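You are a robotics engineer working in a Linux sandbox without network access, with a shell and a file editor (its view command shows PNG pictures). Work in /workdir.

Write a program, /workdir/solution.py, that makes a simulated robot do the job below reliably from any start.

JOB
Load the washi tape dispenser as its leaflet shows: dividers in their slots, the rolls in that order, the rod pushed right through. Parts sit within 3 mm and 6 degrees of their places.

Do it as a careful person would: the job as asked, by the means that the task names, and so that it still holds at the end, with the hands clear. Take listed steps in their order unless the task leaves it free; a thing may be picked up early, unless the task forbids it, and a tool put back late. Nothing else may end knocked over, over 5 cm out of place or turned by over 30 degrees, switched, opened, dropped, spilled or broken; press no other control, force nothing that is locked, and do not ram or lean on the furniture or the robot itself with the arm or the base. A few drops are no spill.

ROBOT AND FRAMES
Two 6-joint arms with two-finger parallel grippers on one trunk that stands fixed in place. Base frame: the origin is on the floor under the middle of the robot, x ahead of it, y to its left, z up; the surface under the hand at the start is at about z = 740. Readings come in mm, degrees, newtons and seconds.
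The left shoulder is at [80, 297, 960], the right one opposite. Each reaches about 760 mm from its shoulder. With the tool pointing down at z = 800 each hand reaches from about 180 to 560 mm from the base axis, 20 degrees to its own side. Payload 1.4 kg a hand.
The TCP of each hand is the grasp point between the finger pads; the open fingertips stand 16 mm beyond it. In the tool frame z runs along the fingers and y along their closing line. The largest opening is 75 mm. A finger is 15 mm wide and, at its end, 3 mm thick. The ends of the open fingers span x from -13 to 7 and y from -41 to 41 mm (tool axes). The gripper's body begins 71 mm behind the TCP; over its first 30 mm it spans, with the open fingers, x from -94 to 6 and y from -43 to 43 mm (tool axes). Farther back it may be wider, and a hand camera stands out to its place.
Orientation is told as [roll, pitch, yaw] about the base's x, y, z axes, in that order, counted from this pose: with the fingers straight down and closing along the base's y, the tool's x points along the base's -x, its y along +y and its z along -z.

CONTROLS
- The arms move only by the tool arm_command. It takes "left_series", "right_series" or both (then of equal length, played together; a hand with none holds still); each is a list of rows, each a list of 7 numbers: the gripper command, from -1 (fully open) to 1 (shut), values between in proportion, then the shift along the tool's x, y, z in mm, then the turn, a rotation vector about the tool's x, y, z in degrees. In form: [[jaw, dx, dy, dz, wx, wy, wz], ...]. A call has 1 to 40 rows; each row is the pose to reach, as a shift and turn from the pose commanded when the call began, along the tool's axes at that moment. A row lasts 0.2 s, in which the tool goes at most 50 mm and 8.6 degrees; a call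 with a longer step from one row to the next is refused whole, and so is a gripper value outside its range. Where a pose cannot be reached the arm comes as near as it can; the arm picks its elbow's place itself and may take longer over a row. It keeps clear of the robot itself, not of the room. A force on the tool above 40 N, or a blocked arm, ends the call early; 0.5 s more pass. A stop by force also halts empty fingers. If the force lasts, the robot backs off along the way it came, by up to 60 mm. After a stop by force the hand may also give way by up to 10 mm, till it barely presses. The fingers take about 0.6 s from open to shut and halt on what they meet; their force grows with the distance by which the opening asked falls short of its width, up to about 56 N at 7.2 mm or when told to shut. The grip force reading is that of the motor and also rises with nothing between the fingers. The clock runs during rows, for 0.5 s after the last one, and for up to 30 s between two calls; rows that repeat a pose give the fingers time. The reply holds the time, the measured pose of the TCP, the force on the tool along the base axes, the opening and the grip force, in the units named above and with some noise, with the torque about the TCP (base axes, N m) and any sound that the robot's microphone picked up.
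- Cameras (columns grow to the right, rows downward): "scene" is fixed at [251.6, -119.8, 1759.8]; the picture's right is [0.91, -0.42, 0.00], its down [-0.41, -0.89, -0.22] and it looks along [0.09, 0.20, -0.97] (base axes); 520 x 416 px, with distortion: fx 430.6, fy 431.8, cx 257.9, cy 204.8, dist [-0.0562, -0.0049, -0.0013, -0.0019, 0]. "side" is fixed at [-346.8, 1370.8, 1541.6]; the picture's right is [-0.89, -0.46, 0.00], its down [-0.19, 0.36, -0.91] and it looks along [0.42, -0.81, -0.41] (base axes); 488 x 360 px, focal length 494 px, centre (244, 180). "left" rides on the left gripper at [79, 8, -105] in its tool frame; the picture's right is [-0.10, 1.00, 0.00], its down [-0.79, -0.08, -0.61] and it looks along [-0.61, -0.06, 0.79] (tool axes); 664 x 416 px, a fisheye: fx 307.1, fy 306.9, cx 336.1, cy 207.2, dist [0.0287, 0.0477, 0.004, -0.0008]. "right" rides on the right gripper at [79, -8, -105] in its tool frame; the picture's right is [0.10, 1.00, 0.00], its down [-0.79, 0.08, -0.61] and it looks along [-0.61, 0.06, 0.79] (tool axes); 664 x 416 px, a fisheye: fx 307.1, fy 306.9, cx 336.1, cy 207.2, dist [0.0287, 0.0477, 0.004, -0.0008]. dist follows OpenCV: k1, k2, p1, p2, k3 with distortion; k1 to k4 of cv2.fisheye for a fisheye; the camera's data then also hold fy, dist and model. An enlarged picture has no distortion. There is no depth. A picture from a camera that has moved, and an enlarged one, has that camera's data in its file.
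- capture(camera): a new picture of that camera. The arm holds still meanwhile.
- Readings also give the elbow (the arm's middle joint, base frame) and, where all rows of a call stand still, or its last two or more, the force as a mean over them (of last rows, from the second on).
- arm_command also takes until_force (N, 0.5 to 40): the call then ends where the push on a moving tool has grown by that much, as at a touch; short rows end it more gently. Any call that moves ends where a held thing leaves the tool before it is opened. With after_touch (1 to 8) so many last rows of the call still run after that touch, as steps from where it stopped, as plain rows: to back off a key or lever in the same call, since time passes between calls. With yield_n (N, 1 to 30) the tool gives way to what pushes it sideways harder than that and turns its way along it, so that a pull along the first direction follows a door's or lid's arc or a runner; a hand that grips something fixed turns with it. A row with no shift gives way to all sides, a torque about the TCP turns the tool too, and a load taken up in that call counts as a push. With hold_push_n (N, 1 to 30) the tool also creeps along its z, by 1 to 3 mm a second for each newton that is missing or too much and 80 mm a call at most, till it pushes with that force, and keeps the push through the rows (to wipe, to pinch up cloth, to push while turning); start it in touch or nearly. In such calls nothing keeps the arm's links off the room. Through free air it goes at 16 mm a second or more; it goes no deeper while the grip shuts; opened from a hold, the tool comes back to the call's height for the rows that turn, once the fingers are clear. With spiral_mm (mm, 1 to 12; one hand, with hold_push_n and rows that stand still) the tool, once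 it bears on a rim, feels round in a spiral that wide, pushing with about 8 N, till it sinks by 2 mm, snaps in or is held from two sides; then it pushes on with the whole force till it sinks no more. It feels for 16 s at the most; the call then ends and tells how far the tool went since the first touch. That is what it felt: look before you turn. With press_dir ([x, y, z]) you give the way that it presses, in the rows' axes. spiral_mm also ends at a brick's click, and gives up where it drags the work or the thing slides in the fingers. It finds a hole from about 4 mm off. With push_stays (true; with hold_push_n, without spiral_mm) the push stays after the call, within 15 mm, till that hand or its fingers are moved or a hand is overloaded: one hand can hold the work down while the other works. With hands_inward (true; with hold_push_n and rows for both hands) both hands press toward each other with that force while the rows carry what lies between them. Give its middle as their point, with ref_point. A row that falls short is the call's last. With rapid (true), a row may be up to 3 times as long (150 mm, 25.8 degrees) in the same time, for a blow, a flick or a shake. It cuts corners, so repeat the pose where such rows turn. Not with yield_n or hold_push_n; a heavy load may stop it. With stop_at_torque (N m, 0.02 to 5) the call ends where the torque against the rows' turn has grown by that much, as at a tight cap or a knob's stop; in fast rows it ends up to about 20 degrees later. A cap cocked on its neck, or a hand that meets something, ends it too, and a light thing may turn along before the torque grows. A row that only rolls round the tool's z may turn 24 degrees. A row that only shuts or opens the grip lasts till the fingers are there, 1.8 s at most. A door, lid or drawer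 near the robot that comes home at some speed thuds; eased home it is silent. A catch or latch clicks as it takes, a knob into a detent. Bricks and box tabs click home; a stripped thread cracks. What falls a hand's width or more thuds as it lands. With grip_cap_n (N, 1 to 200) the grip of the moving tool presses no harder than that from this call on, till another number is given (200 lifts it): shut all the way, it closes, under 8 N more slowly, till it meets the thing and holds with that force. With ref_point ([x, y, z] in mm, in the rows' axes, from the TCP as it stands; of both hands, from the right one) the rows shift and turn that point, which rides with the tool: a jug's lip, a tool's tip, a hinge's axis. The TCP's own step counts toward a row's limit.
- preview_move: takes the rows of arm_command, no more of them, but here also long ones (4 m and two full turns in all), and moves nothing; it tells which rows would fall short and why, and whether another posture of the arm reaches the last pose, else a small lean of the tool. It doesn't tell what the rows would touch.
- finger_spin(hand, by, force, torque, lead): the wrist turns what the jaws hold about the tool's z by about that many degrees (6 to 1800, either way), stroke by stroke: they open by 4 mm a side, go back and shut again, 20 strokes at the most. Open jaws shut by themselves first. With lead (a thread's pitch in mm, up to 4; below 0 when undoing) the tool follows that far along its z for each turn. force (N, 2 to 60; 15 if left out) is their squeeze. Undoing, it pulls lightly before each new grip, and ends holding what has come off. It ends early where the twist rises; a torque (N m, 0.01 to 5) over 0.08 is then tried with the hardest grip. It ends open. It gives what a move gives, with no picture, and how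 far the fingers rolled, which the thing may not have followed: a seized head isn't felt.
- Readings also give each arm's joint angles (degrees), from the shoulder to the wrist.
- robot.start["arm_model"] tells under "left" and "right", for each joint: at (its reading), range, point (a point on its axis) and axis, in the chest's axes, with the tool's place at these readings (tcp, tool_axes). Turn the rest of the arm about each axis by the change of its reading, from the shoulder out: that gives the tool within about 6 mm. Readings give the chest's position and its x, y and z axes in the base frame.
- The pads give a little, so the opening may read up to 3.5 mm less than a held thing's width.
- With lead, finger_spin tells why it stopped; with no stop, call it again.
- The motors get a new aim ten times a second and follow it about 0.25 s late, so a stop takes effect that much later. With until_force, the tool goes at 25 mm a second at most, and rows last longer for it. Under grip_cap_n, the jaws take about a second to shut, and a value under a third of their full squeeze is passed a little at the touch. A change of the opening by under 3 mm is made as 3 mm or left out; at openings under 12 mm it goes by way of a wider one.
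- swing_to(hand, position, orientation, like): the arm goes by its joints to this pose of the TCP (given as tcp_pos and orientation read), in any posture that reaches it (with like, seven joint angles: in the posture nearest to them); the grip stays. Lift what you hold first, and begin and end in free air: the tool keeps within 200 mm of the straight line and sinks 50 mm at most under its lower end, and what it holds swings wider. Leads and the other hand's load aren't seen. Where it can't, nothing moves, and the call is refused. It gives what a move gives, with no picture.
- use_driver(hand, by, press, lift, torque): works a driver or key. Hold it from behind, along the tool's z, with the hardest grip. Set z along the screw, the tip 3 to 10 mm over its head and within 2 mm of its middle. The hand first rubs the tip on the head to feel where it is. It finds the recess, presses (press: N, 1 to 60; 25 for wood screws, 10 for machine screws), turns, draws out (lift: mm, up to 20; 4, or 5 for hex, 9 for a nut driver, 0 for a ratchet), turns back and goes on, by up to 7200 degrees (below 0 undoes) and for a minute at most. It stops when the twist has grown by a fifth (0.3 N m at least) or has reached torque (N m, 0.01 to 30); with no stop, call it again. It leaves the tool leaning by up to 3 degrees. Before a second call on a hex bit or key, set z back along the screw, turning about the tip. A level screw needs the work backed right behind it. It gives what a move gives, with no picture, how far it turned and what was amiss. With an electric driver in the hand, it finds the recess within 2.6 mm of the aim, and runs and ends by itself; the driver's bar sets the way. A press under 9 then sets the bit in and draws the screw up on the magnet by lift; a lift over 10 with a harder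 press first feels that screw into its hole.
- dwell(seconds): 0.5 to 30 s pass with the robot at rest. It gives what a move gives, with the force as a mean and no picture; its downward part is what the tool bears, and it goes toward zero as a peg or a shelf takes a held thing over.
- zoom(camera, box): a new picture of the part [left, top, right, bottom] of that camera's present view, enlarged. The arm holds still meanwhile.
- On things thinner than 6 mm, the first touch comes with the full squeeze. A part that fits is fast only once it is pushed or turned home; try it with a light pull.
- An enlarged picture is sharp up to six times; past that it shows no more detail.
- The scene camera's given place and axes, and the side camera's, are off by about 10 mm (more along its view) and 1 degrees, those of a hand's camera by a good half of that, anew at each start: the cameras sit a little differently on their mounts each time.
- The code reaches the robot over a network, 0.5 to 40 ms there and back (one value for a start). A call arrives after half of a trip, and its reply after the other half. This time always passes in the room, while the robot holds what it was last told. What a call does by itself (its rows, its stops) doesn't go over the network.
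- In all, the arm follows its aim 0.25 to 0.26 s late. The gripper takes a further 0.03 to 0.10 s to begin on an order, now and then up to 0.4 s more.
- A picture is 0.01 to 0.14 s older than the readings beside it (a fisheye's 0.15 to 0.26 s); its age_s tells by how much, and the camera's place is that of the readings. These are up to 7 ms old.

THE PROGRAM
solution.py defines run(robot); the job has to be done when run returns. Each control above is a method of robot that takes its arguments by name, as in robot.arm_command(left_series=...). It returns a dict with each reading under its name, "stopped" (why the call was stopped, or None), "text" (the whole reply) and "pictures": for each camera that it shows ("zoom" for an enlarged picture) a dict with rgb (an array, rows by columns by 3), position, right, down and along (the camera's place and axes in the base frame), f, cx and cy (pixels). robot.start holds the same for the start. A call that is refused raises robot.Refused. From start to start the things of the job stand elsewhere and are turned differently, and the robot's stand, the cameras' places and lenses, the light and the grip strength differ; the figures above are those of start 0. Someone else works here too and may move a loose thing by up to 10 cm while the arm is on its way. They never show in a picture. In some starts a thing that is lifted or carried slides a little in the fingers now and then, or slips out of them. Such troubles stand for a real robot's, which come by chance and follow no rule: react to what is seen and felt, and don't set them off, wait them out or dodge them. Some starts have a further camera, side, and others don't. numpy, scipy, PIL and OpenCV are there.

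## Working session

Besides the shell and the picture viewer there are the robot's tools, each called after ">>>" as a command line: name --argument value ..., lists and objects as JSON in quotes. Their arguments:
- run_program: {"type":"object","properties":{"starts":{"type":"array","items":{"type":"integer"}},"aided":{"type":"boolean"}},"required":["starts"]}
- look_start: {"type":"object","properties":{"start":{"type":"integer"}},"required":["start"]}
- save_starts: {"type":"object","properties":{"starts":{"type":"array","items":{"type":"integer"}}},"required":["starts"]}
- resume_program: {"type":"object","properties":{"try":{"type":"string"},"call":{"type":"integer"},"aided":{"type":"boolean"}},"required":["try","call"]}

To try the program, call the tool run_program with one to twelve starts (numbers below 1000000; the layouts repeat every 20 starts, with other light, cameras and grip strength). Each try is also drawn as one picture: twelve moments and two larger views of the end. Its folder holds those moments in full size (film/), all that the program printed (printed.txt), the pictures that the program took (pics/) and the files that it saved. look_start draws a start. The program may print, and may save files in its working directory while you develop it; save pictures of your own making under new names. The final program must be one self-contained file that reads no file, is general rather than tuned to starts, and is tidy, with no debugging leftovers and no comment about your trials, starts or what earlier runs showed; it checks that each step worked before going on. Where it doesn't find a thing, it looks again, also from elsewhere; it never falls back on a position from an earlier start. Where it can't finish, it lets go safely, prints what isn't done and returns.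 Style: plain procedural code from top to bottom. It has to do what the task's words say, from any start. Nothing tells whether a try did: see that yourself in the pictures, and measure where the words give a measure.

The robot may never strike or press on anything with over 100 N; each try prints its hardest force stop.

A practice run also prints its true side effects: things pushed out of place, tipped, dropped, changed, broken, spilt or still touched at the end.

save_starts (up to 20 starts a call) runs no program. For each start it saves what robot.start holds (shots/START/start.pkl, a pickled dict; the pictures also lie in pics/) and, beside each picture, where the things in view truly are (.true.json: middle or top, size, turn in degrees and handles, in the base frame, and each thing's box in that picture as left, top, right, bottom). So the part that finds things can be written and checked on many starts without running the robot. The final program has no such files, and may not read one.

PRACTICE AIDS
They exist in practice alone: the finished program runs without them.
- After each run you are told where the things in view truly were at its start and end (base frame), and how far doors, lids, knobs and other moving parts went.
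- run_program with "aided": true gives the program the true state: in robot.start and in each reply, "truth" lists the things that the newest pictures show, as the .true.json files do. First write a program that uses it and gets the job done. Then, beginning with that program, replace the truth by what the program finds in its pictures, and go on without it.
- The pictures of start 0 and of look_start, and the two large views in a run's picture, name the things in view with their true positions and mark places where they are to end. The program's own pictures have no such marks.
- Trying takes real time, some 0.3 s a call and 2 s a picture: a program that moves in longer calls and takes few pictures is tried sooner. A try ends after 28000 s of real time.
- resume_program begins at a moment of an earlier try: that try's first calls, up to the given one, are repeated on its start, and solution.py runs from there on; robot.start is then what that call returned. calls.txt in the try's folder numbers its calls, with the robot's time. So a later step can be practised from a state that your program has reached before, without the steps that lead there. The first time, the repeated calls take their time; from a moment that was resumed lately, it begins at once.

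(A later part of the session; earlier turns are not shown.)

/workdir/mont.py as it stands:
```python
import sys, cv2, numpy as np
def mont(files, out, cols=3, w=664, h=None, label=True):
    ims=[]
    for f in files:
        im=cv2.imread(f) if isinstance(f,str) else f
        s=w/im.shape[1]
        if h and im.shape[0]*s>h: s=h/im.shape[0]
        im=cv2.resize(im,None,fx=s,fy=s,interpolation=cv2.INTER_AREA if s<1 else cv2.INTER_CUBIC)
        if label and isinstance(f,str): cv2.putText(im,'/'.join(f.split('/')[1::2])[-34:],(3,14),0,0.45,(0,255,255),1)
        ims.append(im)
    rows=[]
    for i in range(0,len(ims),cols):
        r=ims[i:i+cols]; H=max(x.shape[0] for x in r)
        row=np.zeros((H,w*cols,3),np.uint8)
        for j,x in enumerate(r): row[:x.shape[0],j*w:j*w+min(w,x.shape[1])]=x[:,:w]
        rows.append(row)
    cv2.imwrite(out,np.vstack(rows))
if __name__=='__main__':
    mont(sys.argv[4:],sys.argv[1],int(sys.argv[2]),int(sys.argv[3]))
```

```bash
cd /workdir/runs/019_start48; ls o1[0-9][0-9]* o2* | tr '\n' ' '; python3 /workdir/mont.py /tmp/m.png 4 400 $(ls o*_seated.jpg | tail -8) o169_held.jpg o170_held.jpg o175_held.jpg o176_held.jpg
```

```text
o100_held.jpg o101_held.jpg o102_held.jpg o103_seated.jpg o104_seated.jpg o105_map.jpg o106_spot.jpg o107_loose.jpg o108_loose.jpg o109_loose.jpg o110_loose.jpg o111_held.jpg o112_held.jpg o113_held.jpg o114_held.jpg o115_held.jpg o116_held.jpg o117_held.jpg o118_held.jpg o119_held.jpg o120_held.jpg o121_seated.jpg o122_seated.jpg o123_map.jpg o124_spot.jpg o125_loose.jpg o126_loose.jpg o127_loose.jpg o128_held.jpg o129_held.jpg o130_held.jpg o131_held.jpg o132_held.jpg o133_held.jpg o134_held.jpg o135_held.jpg o136_held.jpg o137_held.jpg o138_held.jpg o139_held.jpg o140_held.jpg o141_held.jpg o142_seated.jpg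 o143_seated.jpg o144_map.jpg o145_spot.jpg o146_loose.jpg o147_loose.jpg o148_loose.jpg o149_loose.jpg o150_held.jpg o151_held.jpg o152_held.jpg o153_held.jpg o154_held.jpg o155_held.jpg o156_held.jpg o157_held.jpg o158_held.jpg o159_held.jpg o160_held.jpg o161_held.jpg o162_seated.jpg o163_seated.jpg o164_map.jpg o165_spot.jpg o166_loose.jpg o167_loose.jpg o168_loose.jpg o169_held.jpg o170_held.jpg o171_held.jpg o172_held.jpg o173_held.jpg o174_held.jpg o175_held.jpg o176_held.jpg o177_held.jpg o178_held.jpg o179_held.jpg o180_held.jpg o181_held.jpg o182_held.jpg o183_held.jpg o184_held.jpg o185_held.jpg o186_held.jpg o187_held.jpg o188_held.jpg o189_held.jpg o190_held.jpg o191_held.jpg o192_held.jpg o193_held.jpg o194_held.jpg o195_held.jpg o196_held.jpg o197_held.jpg o198_held.jpg o199_held.jpg o200_held.jpg o201_held.jpg o202_held.jpg o203_held.jpg o204_held.jpg o205_loose.jpg o206_loose.jpg 
```

View /tmp/m.png

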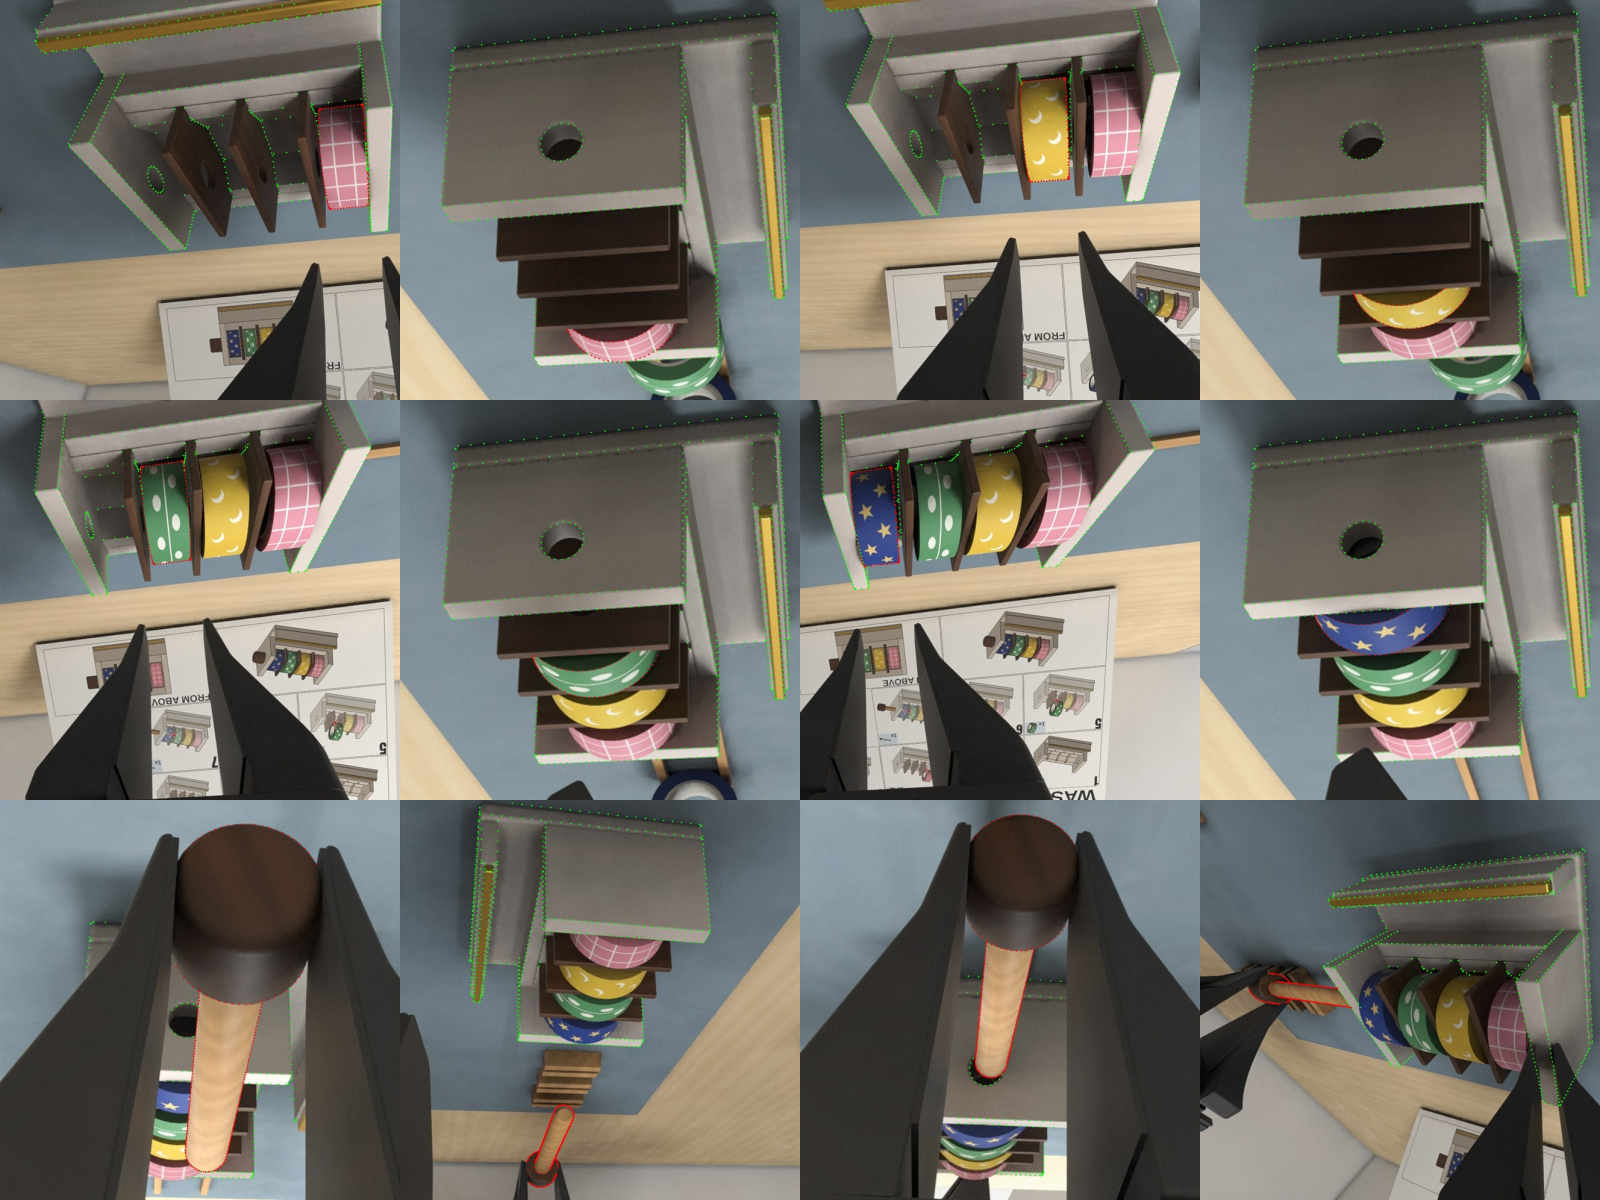

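```bash
cd /workdir/runs/019_start48; python3 /workdir/mont.py /tmp/m.png 4 400 o190_held.jpg o192_held.jpg o194_held.jpg o196_held.jpg o198_held.jpg o200_held.jpg o202_held.jpg o204_held.jpg o199_held.jpg o203_held.jpg o205_loose.jpg o206_loose.jpg; ls pics | tail -45 | tr '\n' ' '
```

```text
498_zoom.png 499_zoom.json 499_zoom.png 507_zoom.json 507_zoom.png 508_zoom.json 508_zoom.png 510_zoom.json 510_zoom.png 512_zoom.json 512_zoom.png 514_zoom.json 514_zoom.png 516_zoom.json 516_zoom.png 518_zoom.json 518_zoom.png 520_zoom.json 520_zoom.png 523_zoom.json 523_zoom.png 525_zoom.json 525_zoom.png 527_zoom.json 527_zoom.png 529_zoom.json 529_zoom.png 531_zoom.json 531_zoom.png 533_zoom.json 533_zoom.png 535_zoom.json 535_zoom.png 537_zoom.json 537_zoom.png 539_zoom.json 539_zoom.png 542_zoom.json 542_zoom.png 544_zoom.json 544_zoom.png 553_zoom.json 553_zoom.png 554_zoom.json 554_zoom.png 
```

View /tmp/m.png

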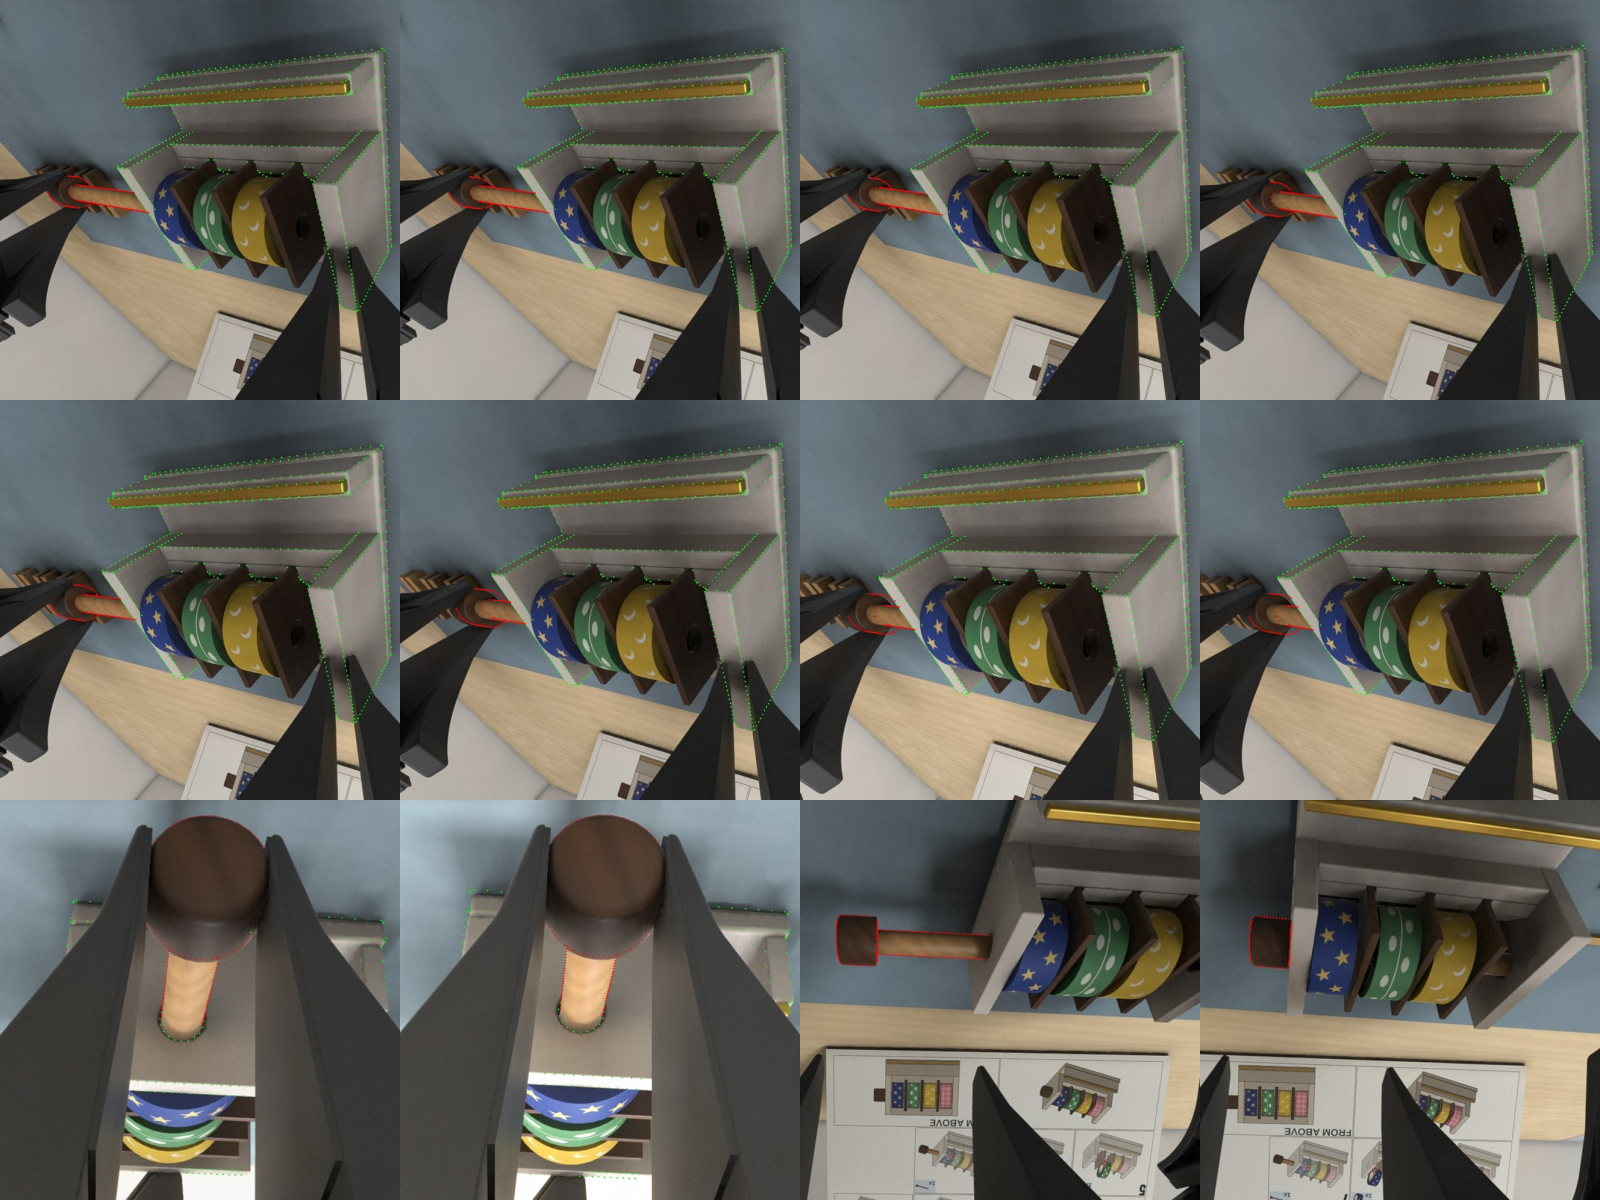

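```bash
cd /workdir/runs/019_start48; python3 /workdir/mont.py /tmp/m.png 4 400 o176_held.jpg o178_held.jpg o180_held.jpg o182_held.jpg o184_held.jpg o186_held.jpg o188_held.jpg o190_held.jpg; grep -n -i -E "sound|thud|click|heard" calls.txt | cut -c1-300 | head; sed -n '455,490p' calls.txt | cut -c1-220
```

```text
455 405.6 s arm_command
456 405.7 s zoom
457 405.9 s zoom
458 409.3 s arm_command
459 410.6 s arm_command
460 412.3 s arm_command
461 413.5 s arm_command
462 417.0 s arm_command
463 417.9 s arm_command
464 418.0 s zoom
465 418.8 s zoom
466 421.0 s arm_command
467 421.1 s zoom
468 422.8 s arm_command
469 422.8 s zoom
470 424.0 s arm_command
471 424.0 s zoom
472 426.2 s arm_command
473 426.2 s zoom
474 428.4 s arm_command
475 428.4 s zoom
476 430.5 s arm_command
477 430.6 s zoom
478 432.7 s arm_command
479 432.7 s zoom
480 434.9 s arm_command
481 434.9 s zoom
482 437.1 s arm_command
483 437.1 s zoom
484 439.3 s arm_command
485 439.3 s zoom
486 445.6 s arm_command
487 445.7 s zoom
488 447.8 s arm_command
489 447.8 s zoom
490 449.9 s arm_command
```

View /tmp/m.png

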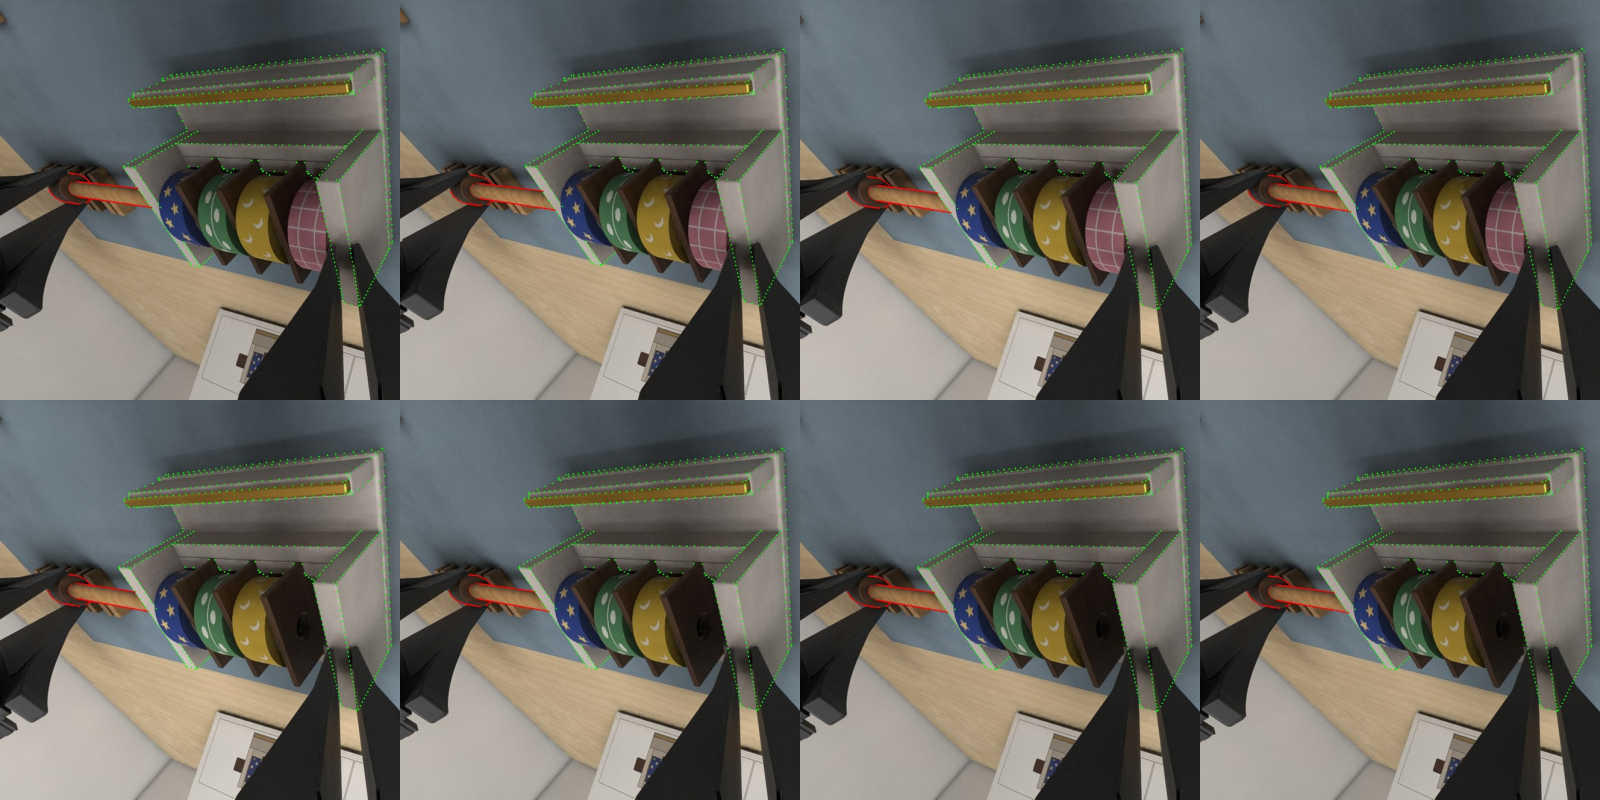

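```bash
cd /workdir/runs/019_start48; python3 - <<'E'
import cv2,numpy as np
ims=[cv2.imread(f'o{n}_held.jpg') for n in (176,180,182,184,190,204)]
print(ims[0].shape)
h=ims[0].shape[0]
out=[]
for im in ims:
    c=im[int(.45*h):int(.85*h),int(.62*h):]
    c=np.clip((c/255.)**0.6*255,0,255).astype(np.uint8)
    out.append(cv2.resize(c,(500,526),interpolation=cv2.INTER_CUBIC))
cv2.imwrite('/tmp/m.png',np.vstack([np.hstack(out[:3]),np.hstack(out[3:])]))
E
grep -h braced ../01[6-9]*/log.txt; cat printed.txt; ls
```

```text
(664, 664, 3)
braced [-0.88 -2.5  -0.35  0.84  0.36 -1.1 ] [-1.7 11.4 23.1]
braced [-0.44 -2.31 -0.53  1.09  0.09 -1.13] [-2.  12.7 25. ]
braced [-1.22 -1.83 -0.86  1.06  0.27 -0.77] [ 0.  11.3 23.5]
braced [-0.95 -2.45 -0.4   0.78  0.49 -1.07] [ 1.5 10.2 23.5]
braced [-0.58 -1.91 -1.17  0.95  0.12 -0.93] [ 0.6 11.6 25.2]
braced [-1.75 -2.25 -0.18  0.91  0.4  -0.9 ] [-0.7 12.1 23.8]
braced [-0.46 -1.94 -1.24  0.93  0.91 -1.04] [ 1.1 11.6 24.1]
braced [ 0.04 -0.62 -1.73  0.58  0.99 -1.08] [-2.7 10.3 23.9]
braced [ 0.03 -0.59 -1.91  0.84  0.6  -0.98] [-3.6 11.5 22. ]
braced [-0.58 -1.25 -1.21  0.8   1.   -0.92] [-1.2 11.8 23.5]
braced [-0.71 -2.24 -0.44  1.31  1.15 -0.46] [-2.  14.7 24.3]
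braced [-0.85 -2.22 -0.82  0.87  1.32 -0.87] [-2.1 13.6 23.5]
Done: the dispenser holds its dividers, the rolls pink, yellow, green, blue and the rod.
calls.txt
cp_div.pkl
cp_rolls.pkl
film
film.png
log.txt
o001_map.jpg
o002_map.jpg
o003_map.jpg
o004_map.jpg
o005_spot.jpg
o006_map.jpg
o007_spot.jpg
o008_spot.jpg
o009_spot.jpg
o010_loose.jpg
o011_loose.jpg
o012_loose.jpg
o013_held.jpg
o014_held.jpg
o015_held.jpg
o016_held.jpg
o017_held.jpg
o018_held.jpg
o019_held.jpg
o020_held.jpg
o021_held.jpg
o022_held.jpg
o023_held.jpg
o024_held.jpg
o025_held.jpg
o026_held.jpg
o027_seated.jpg
o028_seated.jpg
o029_map.jpg
o030_spot.jpg
o031_spot.jpg
o032_spot.jpg
o033_loose.jpg
o034_loose.jpg
o035_loose.jpg
o036_loose.jpg
o037_loose.jpg
o038_held.jpg
o039_held.jpg
o040_held.jpg
o041_held.jpg
o042_held.jpg
o043_held.jpg
o044_held.jpg
o045_held.jpg
o046_held.jpg
o047_held.jpg
o048_held.jpg
o049_held.jpg
o050_held.jpg
o051_held.jpg
o052_held.jpg
o053_held.jpg
o054_seated.jpg
o055_seated.jpg
o056_map.jpg
o057_spot.jpg
o058_spot.jpg
o059_spot.jpg
o060_loose.jpg
o061_loose.jpg
o062_loose.jpg
o063_loose.jpg
o064_held.jpg
o065_held.jpg
o066_held.jpg
o067_held.jpg
o068_held.jpg
o069_held.jpg
o070_held.jpg
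o071_held.jpg
o072_held.jpg
o073_held.jpg
o074_held.jpg
o075_held.jpg
o076_held.jpg
o077_held.jpg
o078_held.jpg
o079_held.jpg
o080_held.jpg
o081_held.jpg
o082_seated.jpg
o083_seated.jpg
o084_map.jpg
o085_spot.jpg
o086_spot.jpg
o087_loose.jpg
o088_loose.jpg
o089_loose.jpg
o090_loose.jpg
o091_held.jpg
o092_held.jpg
o093_held.jpg
o094_held.jpg
o095_held.jpg
o096_held.jpg
o097_held.jpg
o098_held.jpg
o099_held.jpg
o100_held.jpg
o101_held.jpg
o102_held.jpg
o103_seated.jpg
o104_seated.jpg
o105_map.jpg
o106_spot.jpg
o107_loose.jpg
o108_loose.jpg
o109_loose.jpg
o110_loose.jpg
o111_held.jpg
o112_held.jpg
o113_held.jpg
o114_held.jpg
o115_held.jpg
o116_held.jpg
o117_held.jpg
o118_held.jpg
o119_held.jpg
o120_held.jpg
o121_seated.jpg
o122_seated.jpg
o123_map.jpg
o124_spot.jpg
o125_loose.jpg
o126_loose.jpg
o127_loose.jpg
o128_held.jpg
o129_held.jpg
o130_held.jpg
o131_held.jpg
o132_held.jpg
o133_held.jpg
o134_held.jpg
o135_held.jpg
o136_held.jpg
o137_held.jpg
o138_held.jpg
o139_held.jpg
o140_held.jpg
o141_held.jpg
o142_seated.jpg
o143_seated.jpg
o144_map.jpg
o145_spot.jpg
o146_loose.jpg
o147_loose.jpg
o148_loose.jpg
o149_loose.jpg
o150_held.jpg
o151_held.jpg
o152_held.jpg
o153_held.jpg
o154_held.jpg
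o155_held.jpg
o156_held.jpg
o157_held.jpg
o158_held.jpg
o159_held.jpg
o160_held.jpg
o161_held.jpg
o162_seated.jpg
o163_seated.jpg
o164_map.jpg
o165_spot.jpg
o166_loose.jpg
o167_loose.jpg
o168_loose.jpg
o169_held.jpg
o170_held.jpg
o171_held.jpg
o172_held.jpg
o173_held.jpg
o174_held.jpg
o175_held.jpg
o176_held.jpg
o177_held.jpg
o178_held.jpg
o179_held.jpg
o180_held.jpg
o181_held.jpg
o182_held.jpg
o183_held.jpg
o184_held.jpg
o185_held.jpg
o186_held.jpg
o187_held.jpg
o188_held.jpg
o189_held.jpg
o190_held.jpg
o191_held.jpg
o192_held.jpg
o193_held.jpg
o194_held.jpg
o195_held.jpg
o196_held.jpg
o197_held.jpg
o198_held.jpg
o199_held.jpg
o200_held.jpg
o201_held.jpg
o202_held.jpg
o203_held.jpg
o204_held.jpg
o205_loose.jpg
o206_loose.jpg
pics
printed.txt
solution.py
```

View /tmp/m.png

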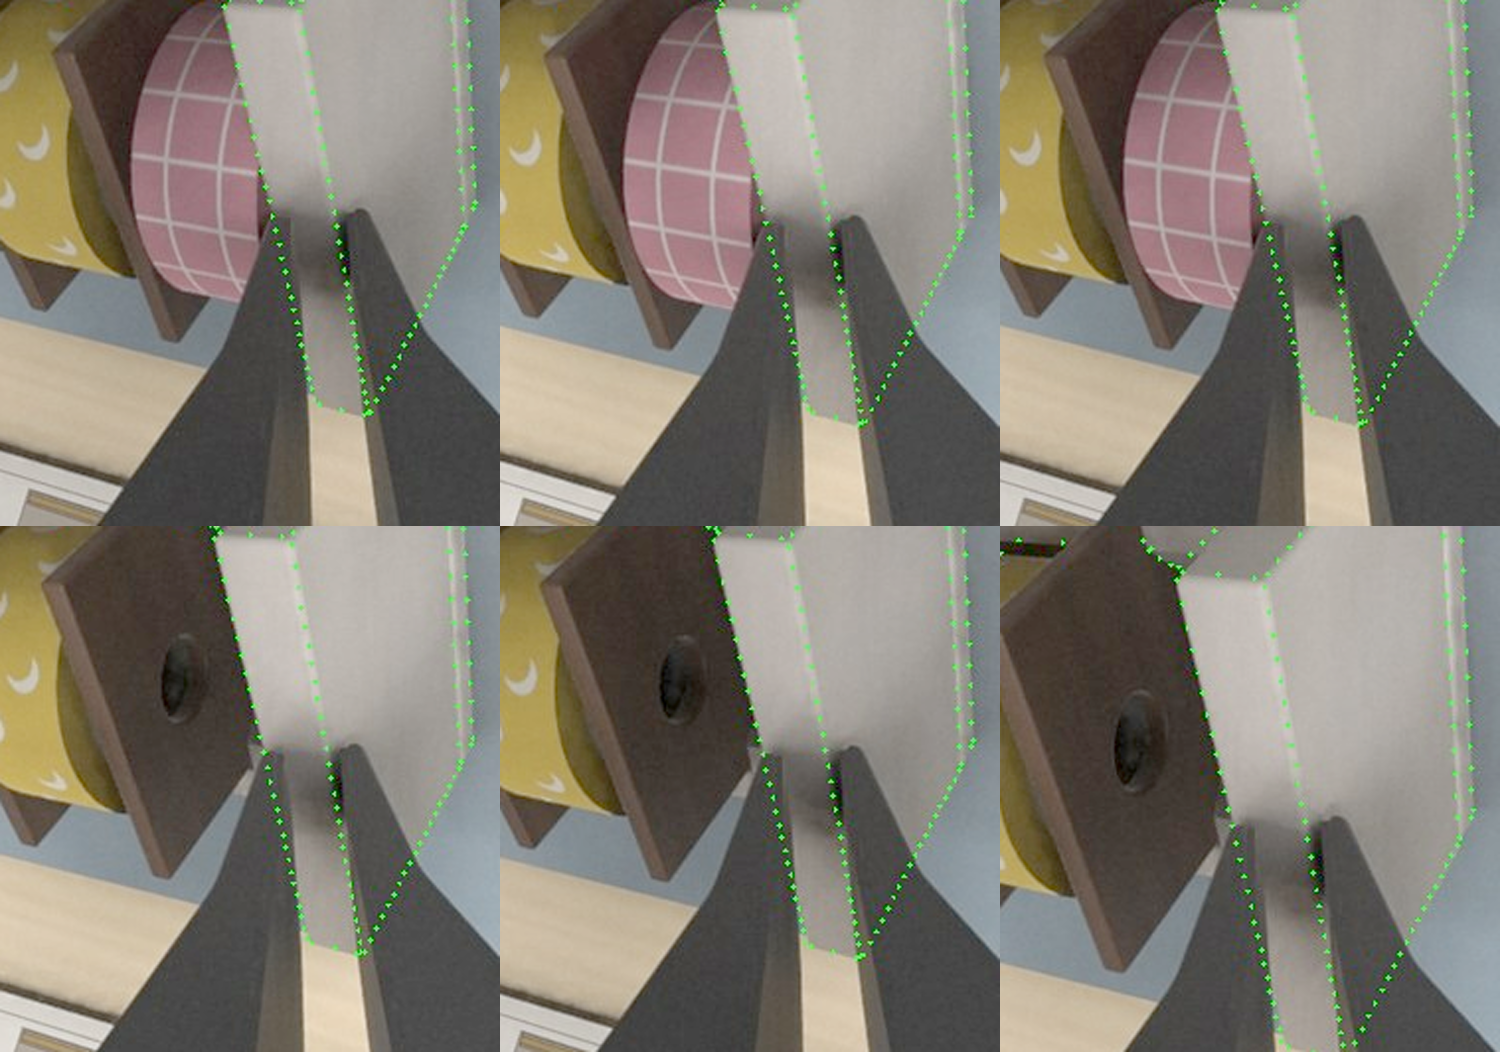

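```bash
cd /workdir/runs/019_start48; python3 /workdir/mont.py /tmp/m.png 2 800 film/10_386s.png film/11_478s.png; grep -n -E "^(41[5-9]|42[0-9]|43[0-9]) " calls.txt | cut -d: -f2 | tr '\n' ';'; ls /workdir/*.py /workdir/*.sh
```

```text
415 367.7 s zoom;416 370.6 s arm_command;417 370.6 s zoom;418 370.9 s zoom;419 373.2 s arm_command;420 373.2 s zoom;421 373.5 s zoom;422 375.8 s arm_command;423 375.8 s zoom;424 376.0 s zoom;425 378.3 s arm_command;426 378.4 s zoom;427 378.6 s zoom;428 380.9 s arm_command;429 380.9 s zoom;430 381.1 s zoom;431 383.5 s arm_command;432 383.6 s zoom;433 383.8 s zoom;434 386.1 s arm_command;435 386.1 s zoom;436 386.4 s zoom;437 388.8 s arm_command;438 388.8 s zoom;439 389.0 s zoom;/workdir/base.py
/workdir/calib.py
/workdir/calib2.py
/workdir/calib3.py
/workdir/dbg.py
/workdir/ed.py
/workdir/exp.py
/workdir/exp2.py
/workdir/grid.py
/workdir/kin.py
/workdir/mk.sh
/workdir/mont.py
/workdir/nul.py
/workdir/off.py
/workdir/solution.py
/workdir/t1.py
/workdir/t10.py
/workdir/t2.py
/workdir/t3.py
/workdir/t4.py
/workdir/t5.py
/workdir/t6.py
/workdir/t7.py
/workdir/t8.py
/workdir/t9.py
/workdir/vis0.py
```

View /tmp/m.png

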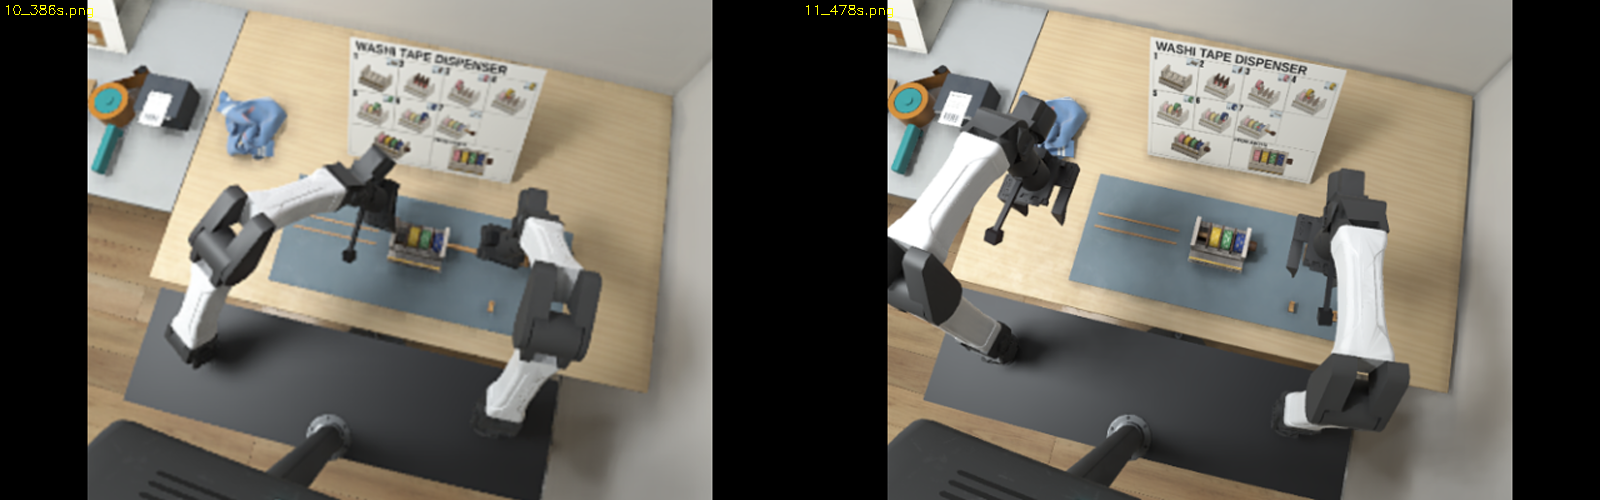

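```bash
cd /workdir; cat > solution.py <<'E'
import json
def show(r):
    t=r['truth']; t=t['things'] if isinstance(t,dict) else t
    print(r['time_s'], r['left_width'], r['left_contact_force'], r['right_contact_force'])
    for x in t:
        if 'pink' in x['name'] or 'dispenser' in x['name']: print('  ',{k:v for k,v in x.items() if k!='box'})
def run(robot):
    print(robot.start['text'][:600])
    show(robot.capture(camera='scene'))
    for i in range(3):
        r=robot.dwell(seconds=1.0)
        show(robot.capture(camera='left'))
E
```

```text
(no output)
```

>>> resume_program --try "019_start48" --call 424 --aided true

```text
start 48: the program crashed; ended at 376 s after 1 calls; force stops 0; side effects: tape body is still touched; tape rod is still touched; picture: runs/020_start48/film.png
truly, at the start (base frame, mm): wooden divider middle [434.0, -304.0, 772.0], turned -90.0 degrees; wooden divider middle [434.0, -344.0, 772.0], turned -90.0 degrees; wooden divider middle [434.0, -384.0, 772.0], turned -90.0 degrees; pink washi roll middle [404.0, 92.0, 771.0], turned 0.0 degrees; yellow washi roll middle [404.0, 196.0, 771.0], turned 0.0 degrees; green washi roll middle [404.0, 40.0, 771.0], turned 0.0 degrees; blue washi roll middle [404.0, 144.0, 771.0], turned 0.0 degrees; knobbed rod middle [299.0, -341.0, 766.0], turned 1.0 degrees; painting cloth middle [611.0, 407.0, 760.0], its own corners [[593.0, 404.0, 741.0], [552.0, 326.0, 747.0], [656.0, 377.0, 741.0], [706.0, 513.0, 758.0]], 29% lying open; address label middle [587.0, 632.0, 815.0], turned -90.0 degrees
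truly, at the end (base frame, mm): wooden divider middle [415.0, -115.0, 780.0], turned -90.0 degrees; wooden divider middle [415.0, -86.0, 780.0], turned -90.0 degrees; wooden divider middle [415.0, -57.0, 780.0], turned -90.0 degrees; pink washi roll middle [415.0, -41.0, 785.0], turned -26.0 degrees; yellow washi roll middle [415.0, -72.0, 785.0], turned -26.0 degrees; green washi roll middle [415.0, -100.0, 785.0], turned -1.0 degrees; blue washi roll middle [414.0, -131.0, 785.0], turned -29.0 degrees; knobbed rod middle [414.0, -220.0, 785.0], turned -1.0 degrees; tape dispenser middle [400.0, -86.0, 776.0], turned -90.0 degrees; tape project board middle [384.0, -104.0, 753.0], turned -90.0 degrees; dispenser leaflet middle [706.0, -65.0, 873.0], turned -88.0 degrees
3.50 times; it has an f, cx and cy of its own
Traceback (most recent call last):
  File "solution.py", line 9, in run
    show(robot.capture(camera='scene'))
    ~~~~^^^^^^^^^^^^^^^^^^^^^^^^^^^^^^^
  File "solution.py", line 4, in show
    print(r['time_s'], r['left_width'], r['left_contact_force'], r['right_contact_force'])
          ~^^^^^^^^^^
KeyError: 'time_s'
```

```bash
cd /workdir; cat > solution.py <<'E'
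def show(r):
    t=r['truth']; t=t['things'] if isinstance(t,dict) else t
    for x in t:
        if 'pink' in x['name'] or 'tape dispenser' in x['name']: print('  ',{k:v for k,v in x.items() if k!='box'})
def run(robot):
    show(robot.capture(camera='left'))
    for i in range(6):
        r=robot.dwell(seconds=1.0)
        print(r['time_s'], r.get('left_width'), r.get('left_contact_force'), r.get('right_contact_force'))
        show(robot.capture(camera='left'))
E
```

```text
(no output)
```

>>> resume_program --try "019_start48" --call 424 --aided true

```text
start 48: the program ran to its end; ended at 385 s after 13 calls; force stops 0; side effects: tape body is still touched; tape rod is still touched; picture: runs/021_start48/film.png
truly, at the start (base frame, mm): wooden divider middle [434.0, -304.0, 772.0], turned -90.0 degrees; wooden divider middle [434.0, -344.0, 772.0], turned -90.0 degrees; wooden divider middle [434.0, -384.0, 772.0], turned -90.0 degrees; pink washi roll middle [404.0, 92.0, 771.0], turned 0.0 degrees; yellow washi roll middle [404.0, 196.0, 771.0], turned 0.0 degrees; green washi roll middle [404.0, 40.0, 771.0], turned 0.0 degrees; blue washi roll middle [404.0, 144.0, 771.0], turned 0.0 degrees; knobbed rod middle [299.0, -341.0, 766.0], turned 1.0 degrees; painting cloth middle [611.0, 407.0, 760.0], its own corners [[593.0, 404.0, 741.0], [552.0, 326.0, 747.0], [656.0, 377.0, 741.0], [706.0, 513.0, 758.0]], 29% lying open; address label middle [587.0, 632.0, 815.0], turned -90.0 degrees
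truly, at the end (base frame, mm): wooden divider middle [415.0, -115.0, 780.0], turned -90.0 degrees; wooden divider middle [415.0, -86.0, 780.0], turned -90.0 degrees; wooden divider middle [415.0, -58.0, 780.0], turned -90.0 degrees; pink washi roll middle [375.0, -46.0, 797.0], turned 2.0 degrees; yellow washi roll middle [415.0, -73.0, 785.0], turned -26.0 degrees; green washi roll middle [415.0, -100.0, 785.0], turned -1.0 degrees; blue washi roll middle [414.0, -131.0, 785.0], turned -23.0 degrees; knobbed rod middle [413.0, -221.0, 785.0], turned -1.0 degrees; tape dispenser middle [401.0, -86.0, 776.0], turned -90.0 degrees; tape project board middle [384.0, -105.0, 753.0], turned -90.0 degrees; dispenser leaflet middle [706.0, -65.0, 873.0], turned -88.0 degrees
   {'name': 'pink washi roll', 'centre': [415.0, -41.0, 785.0], 'size': [46.0, 46.0, 20.0], 'yaw': -26.0, 'tilt': 90, 'foot_top_z': [762.0, 808.0]}
   {'name': 'tape dispenser', 'centre': [400.0, -86.0, 776.0], 'size': [130.0, 100.0, 56.0], 'yaw': -90.0, 'tilt': 0, 'foot_top_z': [748.0, 804.0]}
377.6 7.4 [-0.1, 11.5, 23.1] [2.2, -6.5, 0.5]
   {'name': 'pink washi roll', 'centre': [375.0, -46.0, 797.0], 'size': [46.0, 46.0, 20.0], 'yaw': 2.0, 'tilt': 91, 'foot_top_z': [773.0, 821.0]}
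   {'name': 'tape dispenser', 'centre': [400.0, -86.0, 776.0], 'size': [130.0, 100.0, 56.0], 'yaw': -90.0, 'tilt': 0, 'foot_top_z': [748.0, 804.0]}
379.1 7.4 [-0.5, 11.8, 22.9] [1.3, -5.0, 0.1]
   {'name': 'pink washi roll', 'centre': [375.0, -46.0, 797.0], 'size': [46.0, 46.0, 20.0], 'yaw': 2.0, 'tilt': 90, 'foot_top_z': [773.0, 821.0]}
   {'name': 'tape dispenser', 'centre': [400.0, -86.0, 776.0], 'size': [130.0, 100.0, 56.0], 'yaw': -90.0, 'tilt': 0, 'foot_top_z': [748.0, 804.0]}
380.7 7.4 [-1.0, 11.6, 23.5] [1.4, -6.8, 0.7]
   {'name': 'pink washi roll', 'centre': [375.0, -46.0, 797.0], 'size': [46.0, 46.0, 20.0], 'yaw': 2.0, 'tilt': 90, 'foot_top_z': [773.0, 821.0]}
   {'name': 'tape dispenser', 'centre': [400.0, -86.0, 776.0], 'size': [130.0, 100.0, 56.0], 'yaw': -90.0, 'tilt': 0, 'foot_top_z': [748.0, 804.0]}
382.3 7.4 [-0.9, 11.9, 23.3] [1.9, -6.0, 1.3]
   {'name': 'pink washi roll', 'centre': [375.0, -46.0, 797.0], 'size': [46.0, 46.0, 20.0], 'yaw': 2.0, 'tilt': 90, 'foot_top_z': [773.0, 821.0]}
   {'name': 'tape dispenser', 'centre': [400.0, -86.0, 776.0], 'size': [130.0, 100.0, 56.0], 'yaw': -90.0, 'tilt': 0, 'foot_top_z': [748.0, 804.0]}
383.8 7.4 [-0.1, 11.5, 21.6] [1.2, -5.6, -0.2]
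   {'name': 'pink washi roll', 'centre': [375.0, -46.0, 797.0], 'size': [46.0, 46.0, 20.0], 'yaw': 2.0, 'tilt': 90, 'foot_top_z': [773.0, 821.0]}
   {'name': 'tape dispenser', 'centre': [401.0, -86.0, 776.0], 'size': [130.0, 100.0, 56.0], 'yaw': -90.0, 'tilt': 0, 'foot_top_z': [748.0, 804.0]}
385.4 7.4 [0.3, 11.9, 23.4] [1.7, -5.2, 0.9]
   {'name': 'pink washi roll', 'centre': [375.0, -46.0, 797.0], 'size': [46.0, 46.0, 20.0], 'yaw': 2.0, 'tilt': 90, 'foot_top_z': [773.0, 821.0]}
   {'name': 'tape dispenser', 'centre': [401.0, -86.0, 776.0], 'size': [130.0, 100.0, 56.0], 'yaw': -90.0, 'tilt': 0, 'foot_top_z': [748.0, 804.0]}
```

```bash
cd /workdir; cat > solution.py <<'E'
import time
def show(r):
    t=r['truth']; t=t['things'] if isinstance(t,dict) else t
    return [(x['centre'],x['yaw'],x['tilt']) for x in t if 'pink' in x['name']]
def run(robot):
    last=None
    for i in range(40):
        s=show(robot.zoom(camera='left',box=[200,60,440,300]))
        if s!=last: print(i,s)
        last=s
        time.sleep(0.02)
E
```

```text
(no output)
```

>>> resume_program --try "019_start48" --call 424 --aided true

```text
start 48: the program ran to its end; ended at 378 s after 40 calls; force stops 0; side effects: tape body is still touched; tape rod is still touched; picture: runs/022_start48/film.png
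truly, at the start (base frame, mm): wooden divider middle [434.0, -304.0, 772.0], turned -90.0 degrees; wooden divider middle [434.0, -344.0, 772.0], turned -90.0 degrees; wooden divider middle [434.0, -384.0, 772.0], turned -90.0 degrees; pink washi roll middle [404.0, 92.0, 771.0], turned 0.0 degrees; yellow washi roll middle [404.0, 196.0, 771.0], turned 0.0 degrees; green washi roll middle [404.0, 40.0, 771.0], turned 0.0 degrees; blue washi roll middle [404.0, 144.0, 771.0], turned 0.0 degrees; knobbed rod middle [299.0, -341.0, 766.0], turned 1.0 degrees; painting cloth middle [611.0, 407.0, 760.0], its own corners [[593.0, 404.0, 741.0], [552.0, 326.0, 747.0], [656.0, 377.0, 741.0], [706.0, 513.0, 758.0]], 29% lying open; address label middle [587.0, 632.0, 815.0], turned -90.0 degrees
truly, at the end (base frame, mm): wooden divider middle [415.0, -115.0, 780.0], turned -90.0 degrees; wooden divider middle [415.0, -86.0, 780.0], turned -90.0 degrees; wooden divider middle [415.0, -57.0, 780.0], turned -90.0 degrees; pink washi roll middle [375.0, -46.0, 797.0], turned 2.0 degrees; yellow washi roll middle [415.0, -73.0, 785.0], turned -26.0 degrees; green washi roll middle [415.0, -100.0, 785.0], turned -1.0 degrees; blue washi roll middle [414.0, -131.0, 785.0], turned -25.0 degrees; knobbed rod middle [414.0, -220.0, 785.0], turned -1.0 degrees; tape dispenser middle [400.0, -86.0, 776.0], turned -90.0 degrees; tape project board middle [384.0, -104.0, 753.0], turned -90.0 degrees; dispenser leaflet middle [706.0, -65.0, 873.0], turned -88.0 degrees
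0 [([415.0, -41.0, 785.0], -26.0, 90)]
21 [([413.0, -41.0, 788.0], 9.0, 90)]
22 [([397.0, -43.0, 797.0], -3.0, 89)]
23 [([392.0, -45.0, 798.0], 2.0, 91)]
24 [([385.0, -46.0, 797.0], 3.0, 91)]
25 [([379.0, -46.0, 797.0], 3.0, 90)]
26 [([374.0, -47.0, 797.0], 2.0, 92)]
27 [([376.0, -45.0, 797.0], 2.0, 89)]
28 [([375.0, -46.0, 797.0], 2.0, 90)]
```

```bash
cd /workdir; cat > solution.py <<'E'
def show(r):
    t=r['truth']; t=t['things'] if isinstance(t,dict) else t
    return [(x['centre'],x['yaw'],x['tilt']) for x in t if 'pink' in x['name']]
def run(robot):
    j=1-6.5/37.5
    robot.arm_command(left_series=[[j,0,0,-min(25,8*k),0,0,0] for k in range(1,6)])
    for i in range(3):
        print(show(robot.capture(camera='left')))
        robot.dwell(seconds=10)
E
```

```text
(no output)
```

>>> resume_program --try "019_start48" --call 424 --aided true

```text
start 48: the program ran to its end; ended at 409 s after 7 calls; force stops 0; side effects: tape rod is still touched; picture: runs/023_start48/film.png
truly, at the start (base frame, mm): wooden divider middle [434.0, -304.0, 772.0], turned -90.0 degrees; wooden divider middle [434.0, -344.0, 772.0], turned -90.0 degrees; wooden divider middle [434.0, -384.0, 772.0], turned -90.0 degrees; pink washi roll middle [404.0, 92.0, 771.0], turned 0.0 degrees; yellow washi roll middle [404.0, 196.0, 771.0], turned 0.0 degrees; green washi roll middle [404.0, 40.0, 771.0], turned 0.0 degrees; blue washi roll middle [404.0, 144.0, 771.0], turned 0.0 degrees; knobbed rod middle [299.0, -341.0, 766.0], turned 1.0 degrees; painting cloth middle [611.0, 407.0, 760.0], its own corners [[593.0, 404.0, 741.0], [552.0, 326.0, 747.0], [656.0, 377.0, 741.0], [706.0, 513.0, 758.0]], 29% lying open; address label middle [587.0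, 632.0, 815.0], turned -90.0 degrees
truly, at the end (base frame, mm): wooden divider middle [415.0, -114.0, 780.0], turned -90.0 degrees; wooden divider middle [415.0, -85.0, 780.0], turned -90.0 degrees; wooden divider middle [415.0, -56.0, 780.0], turned -90.0 degrees; pink washi roll middle [415.0, -40.0, 785.0], turned -3.0 degrees; yellow washi roll middle [415.0, -71.0, 785.0], turned -3.0 degrees; green washi roll middle [415.0, -98.0, 785.0], turned 0.0 degrees; blue washi roll middle [414.0, -129.0, 785.0], turned -4.0 degrees; knobbed rod middle [414.0, -219.0, 785.0], turned -1.0 degrees; tape dispenser middle [400.0, -85.0, 776.0], turned -90.0 degrees; tape project board middle [384.0, -104.0, 753.0], turned -90.0 degrees; dispenser leaflet middle [706.0, -65.0, 873.0], turned -88.0 degrees
[([415.0, -41.0, 785.0], -4.0, 90)]
[([415.0, -40.0, 785.0], -4.0, 90)]
[([415.0, -40.0, 785.0], -4.0, 90)]
```

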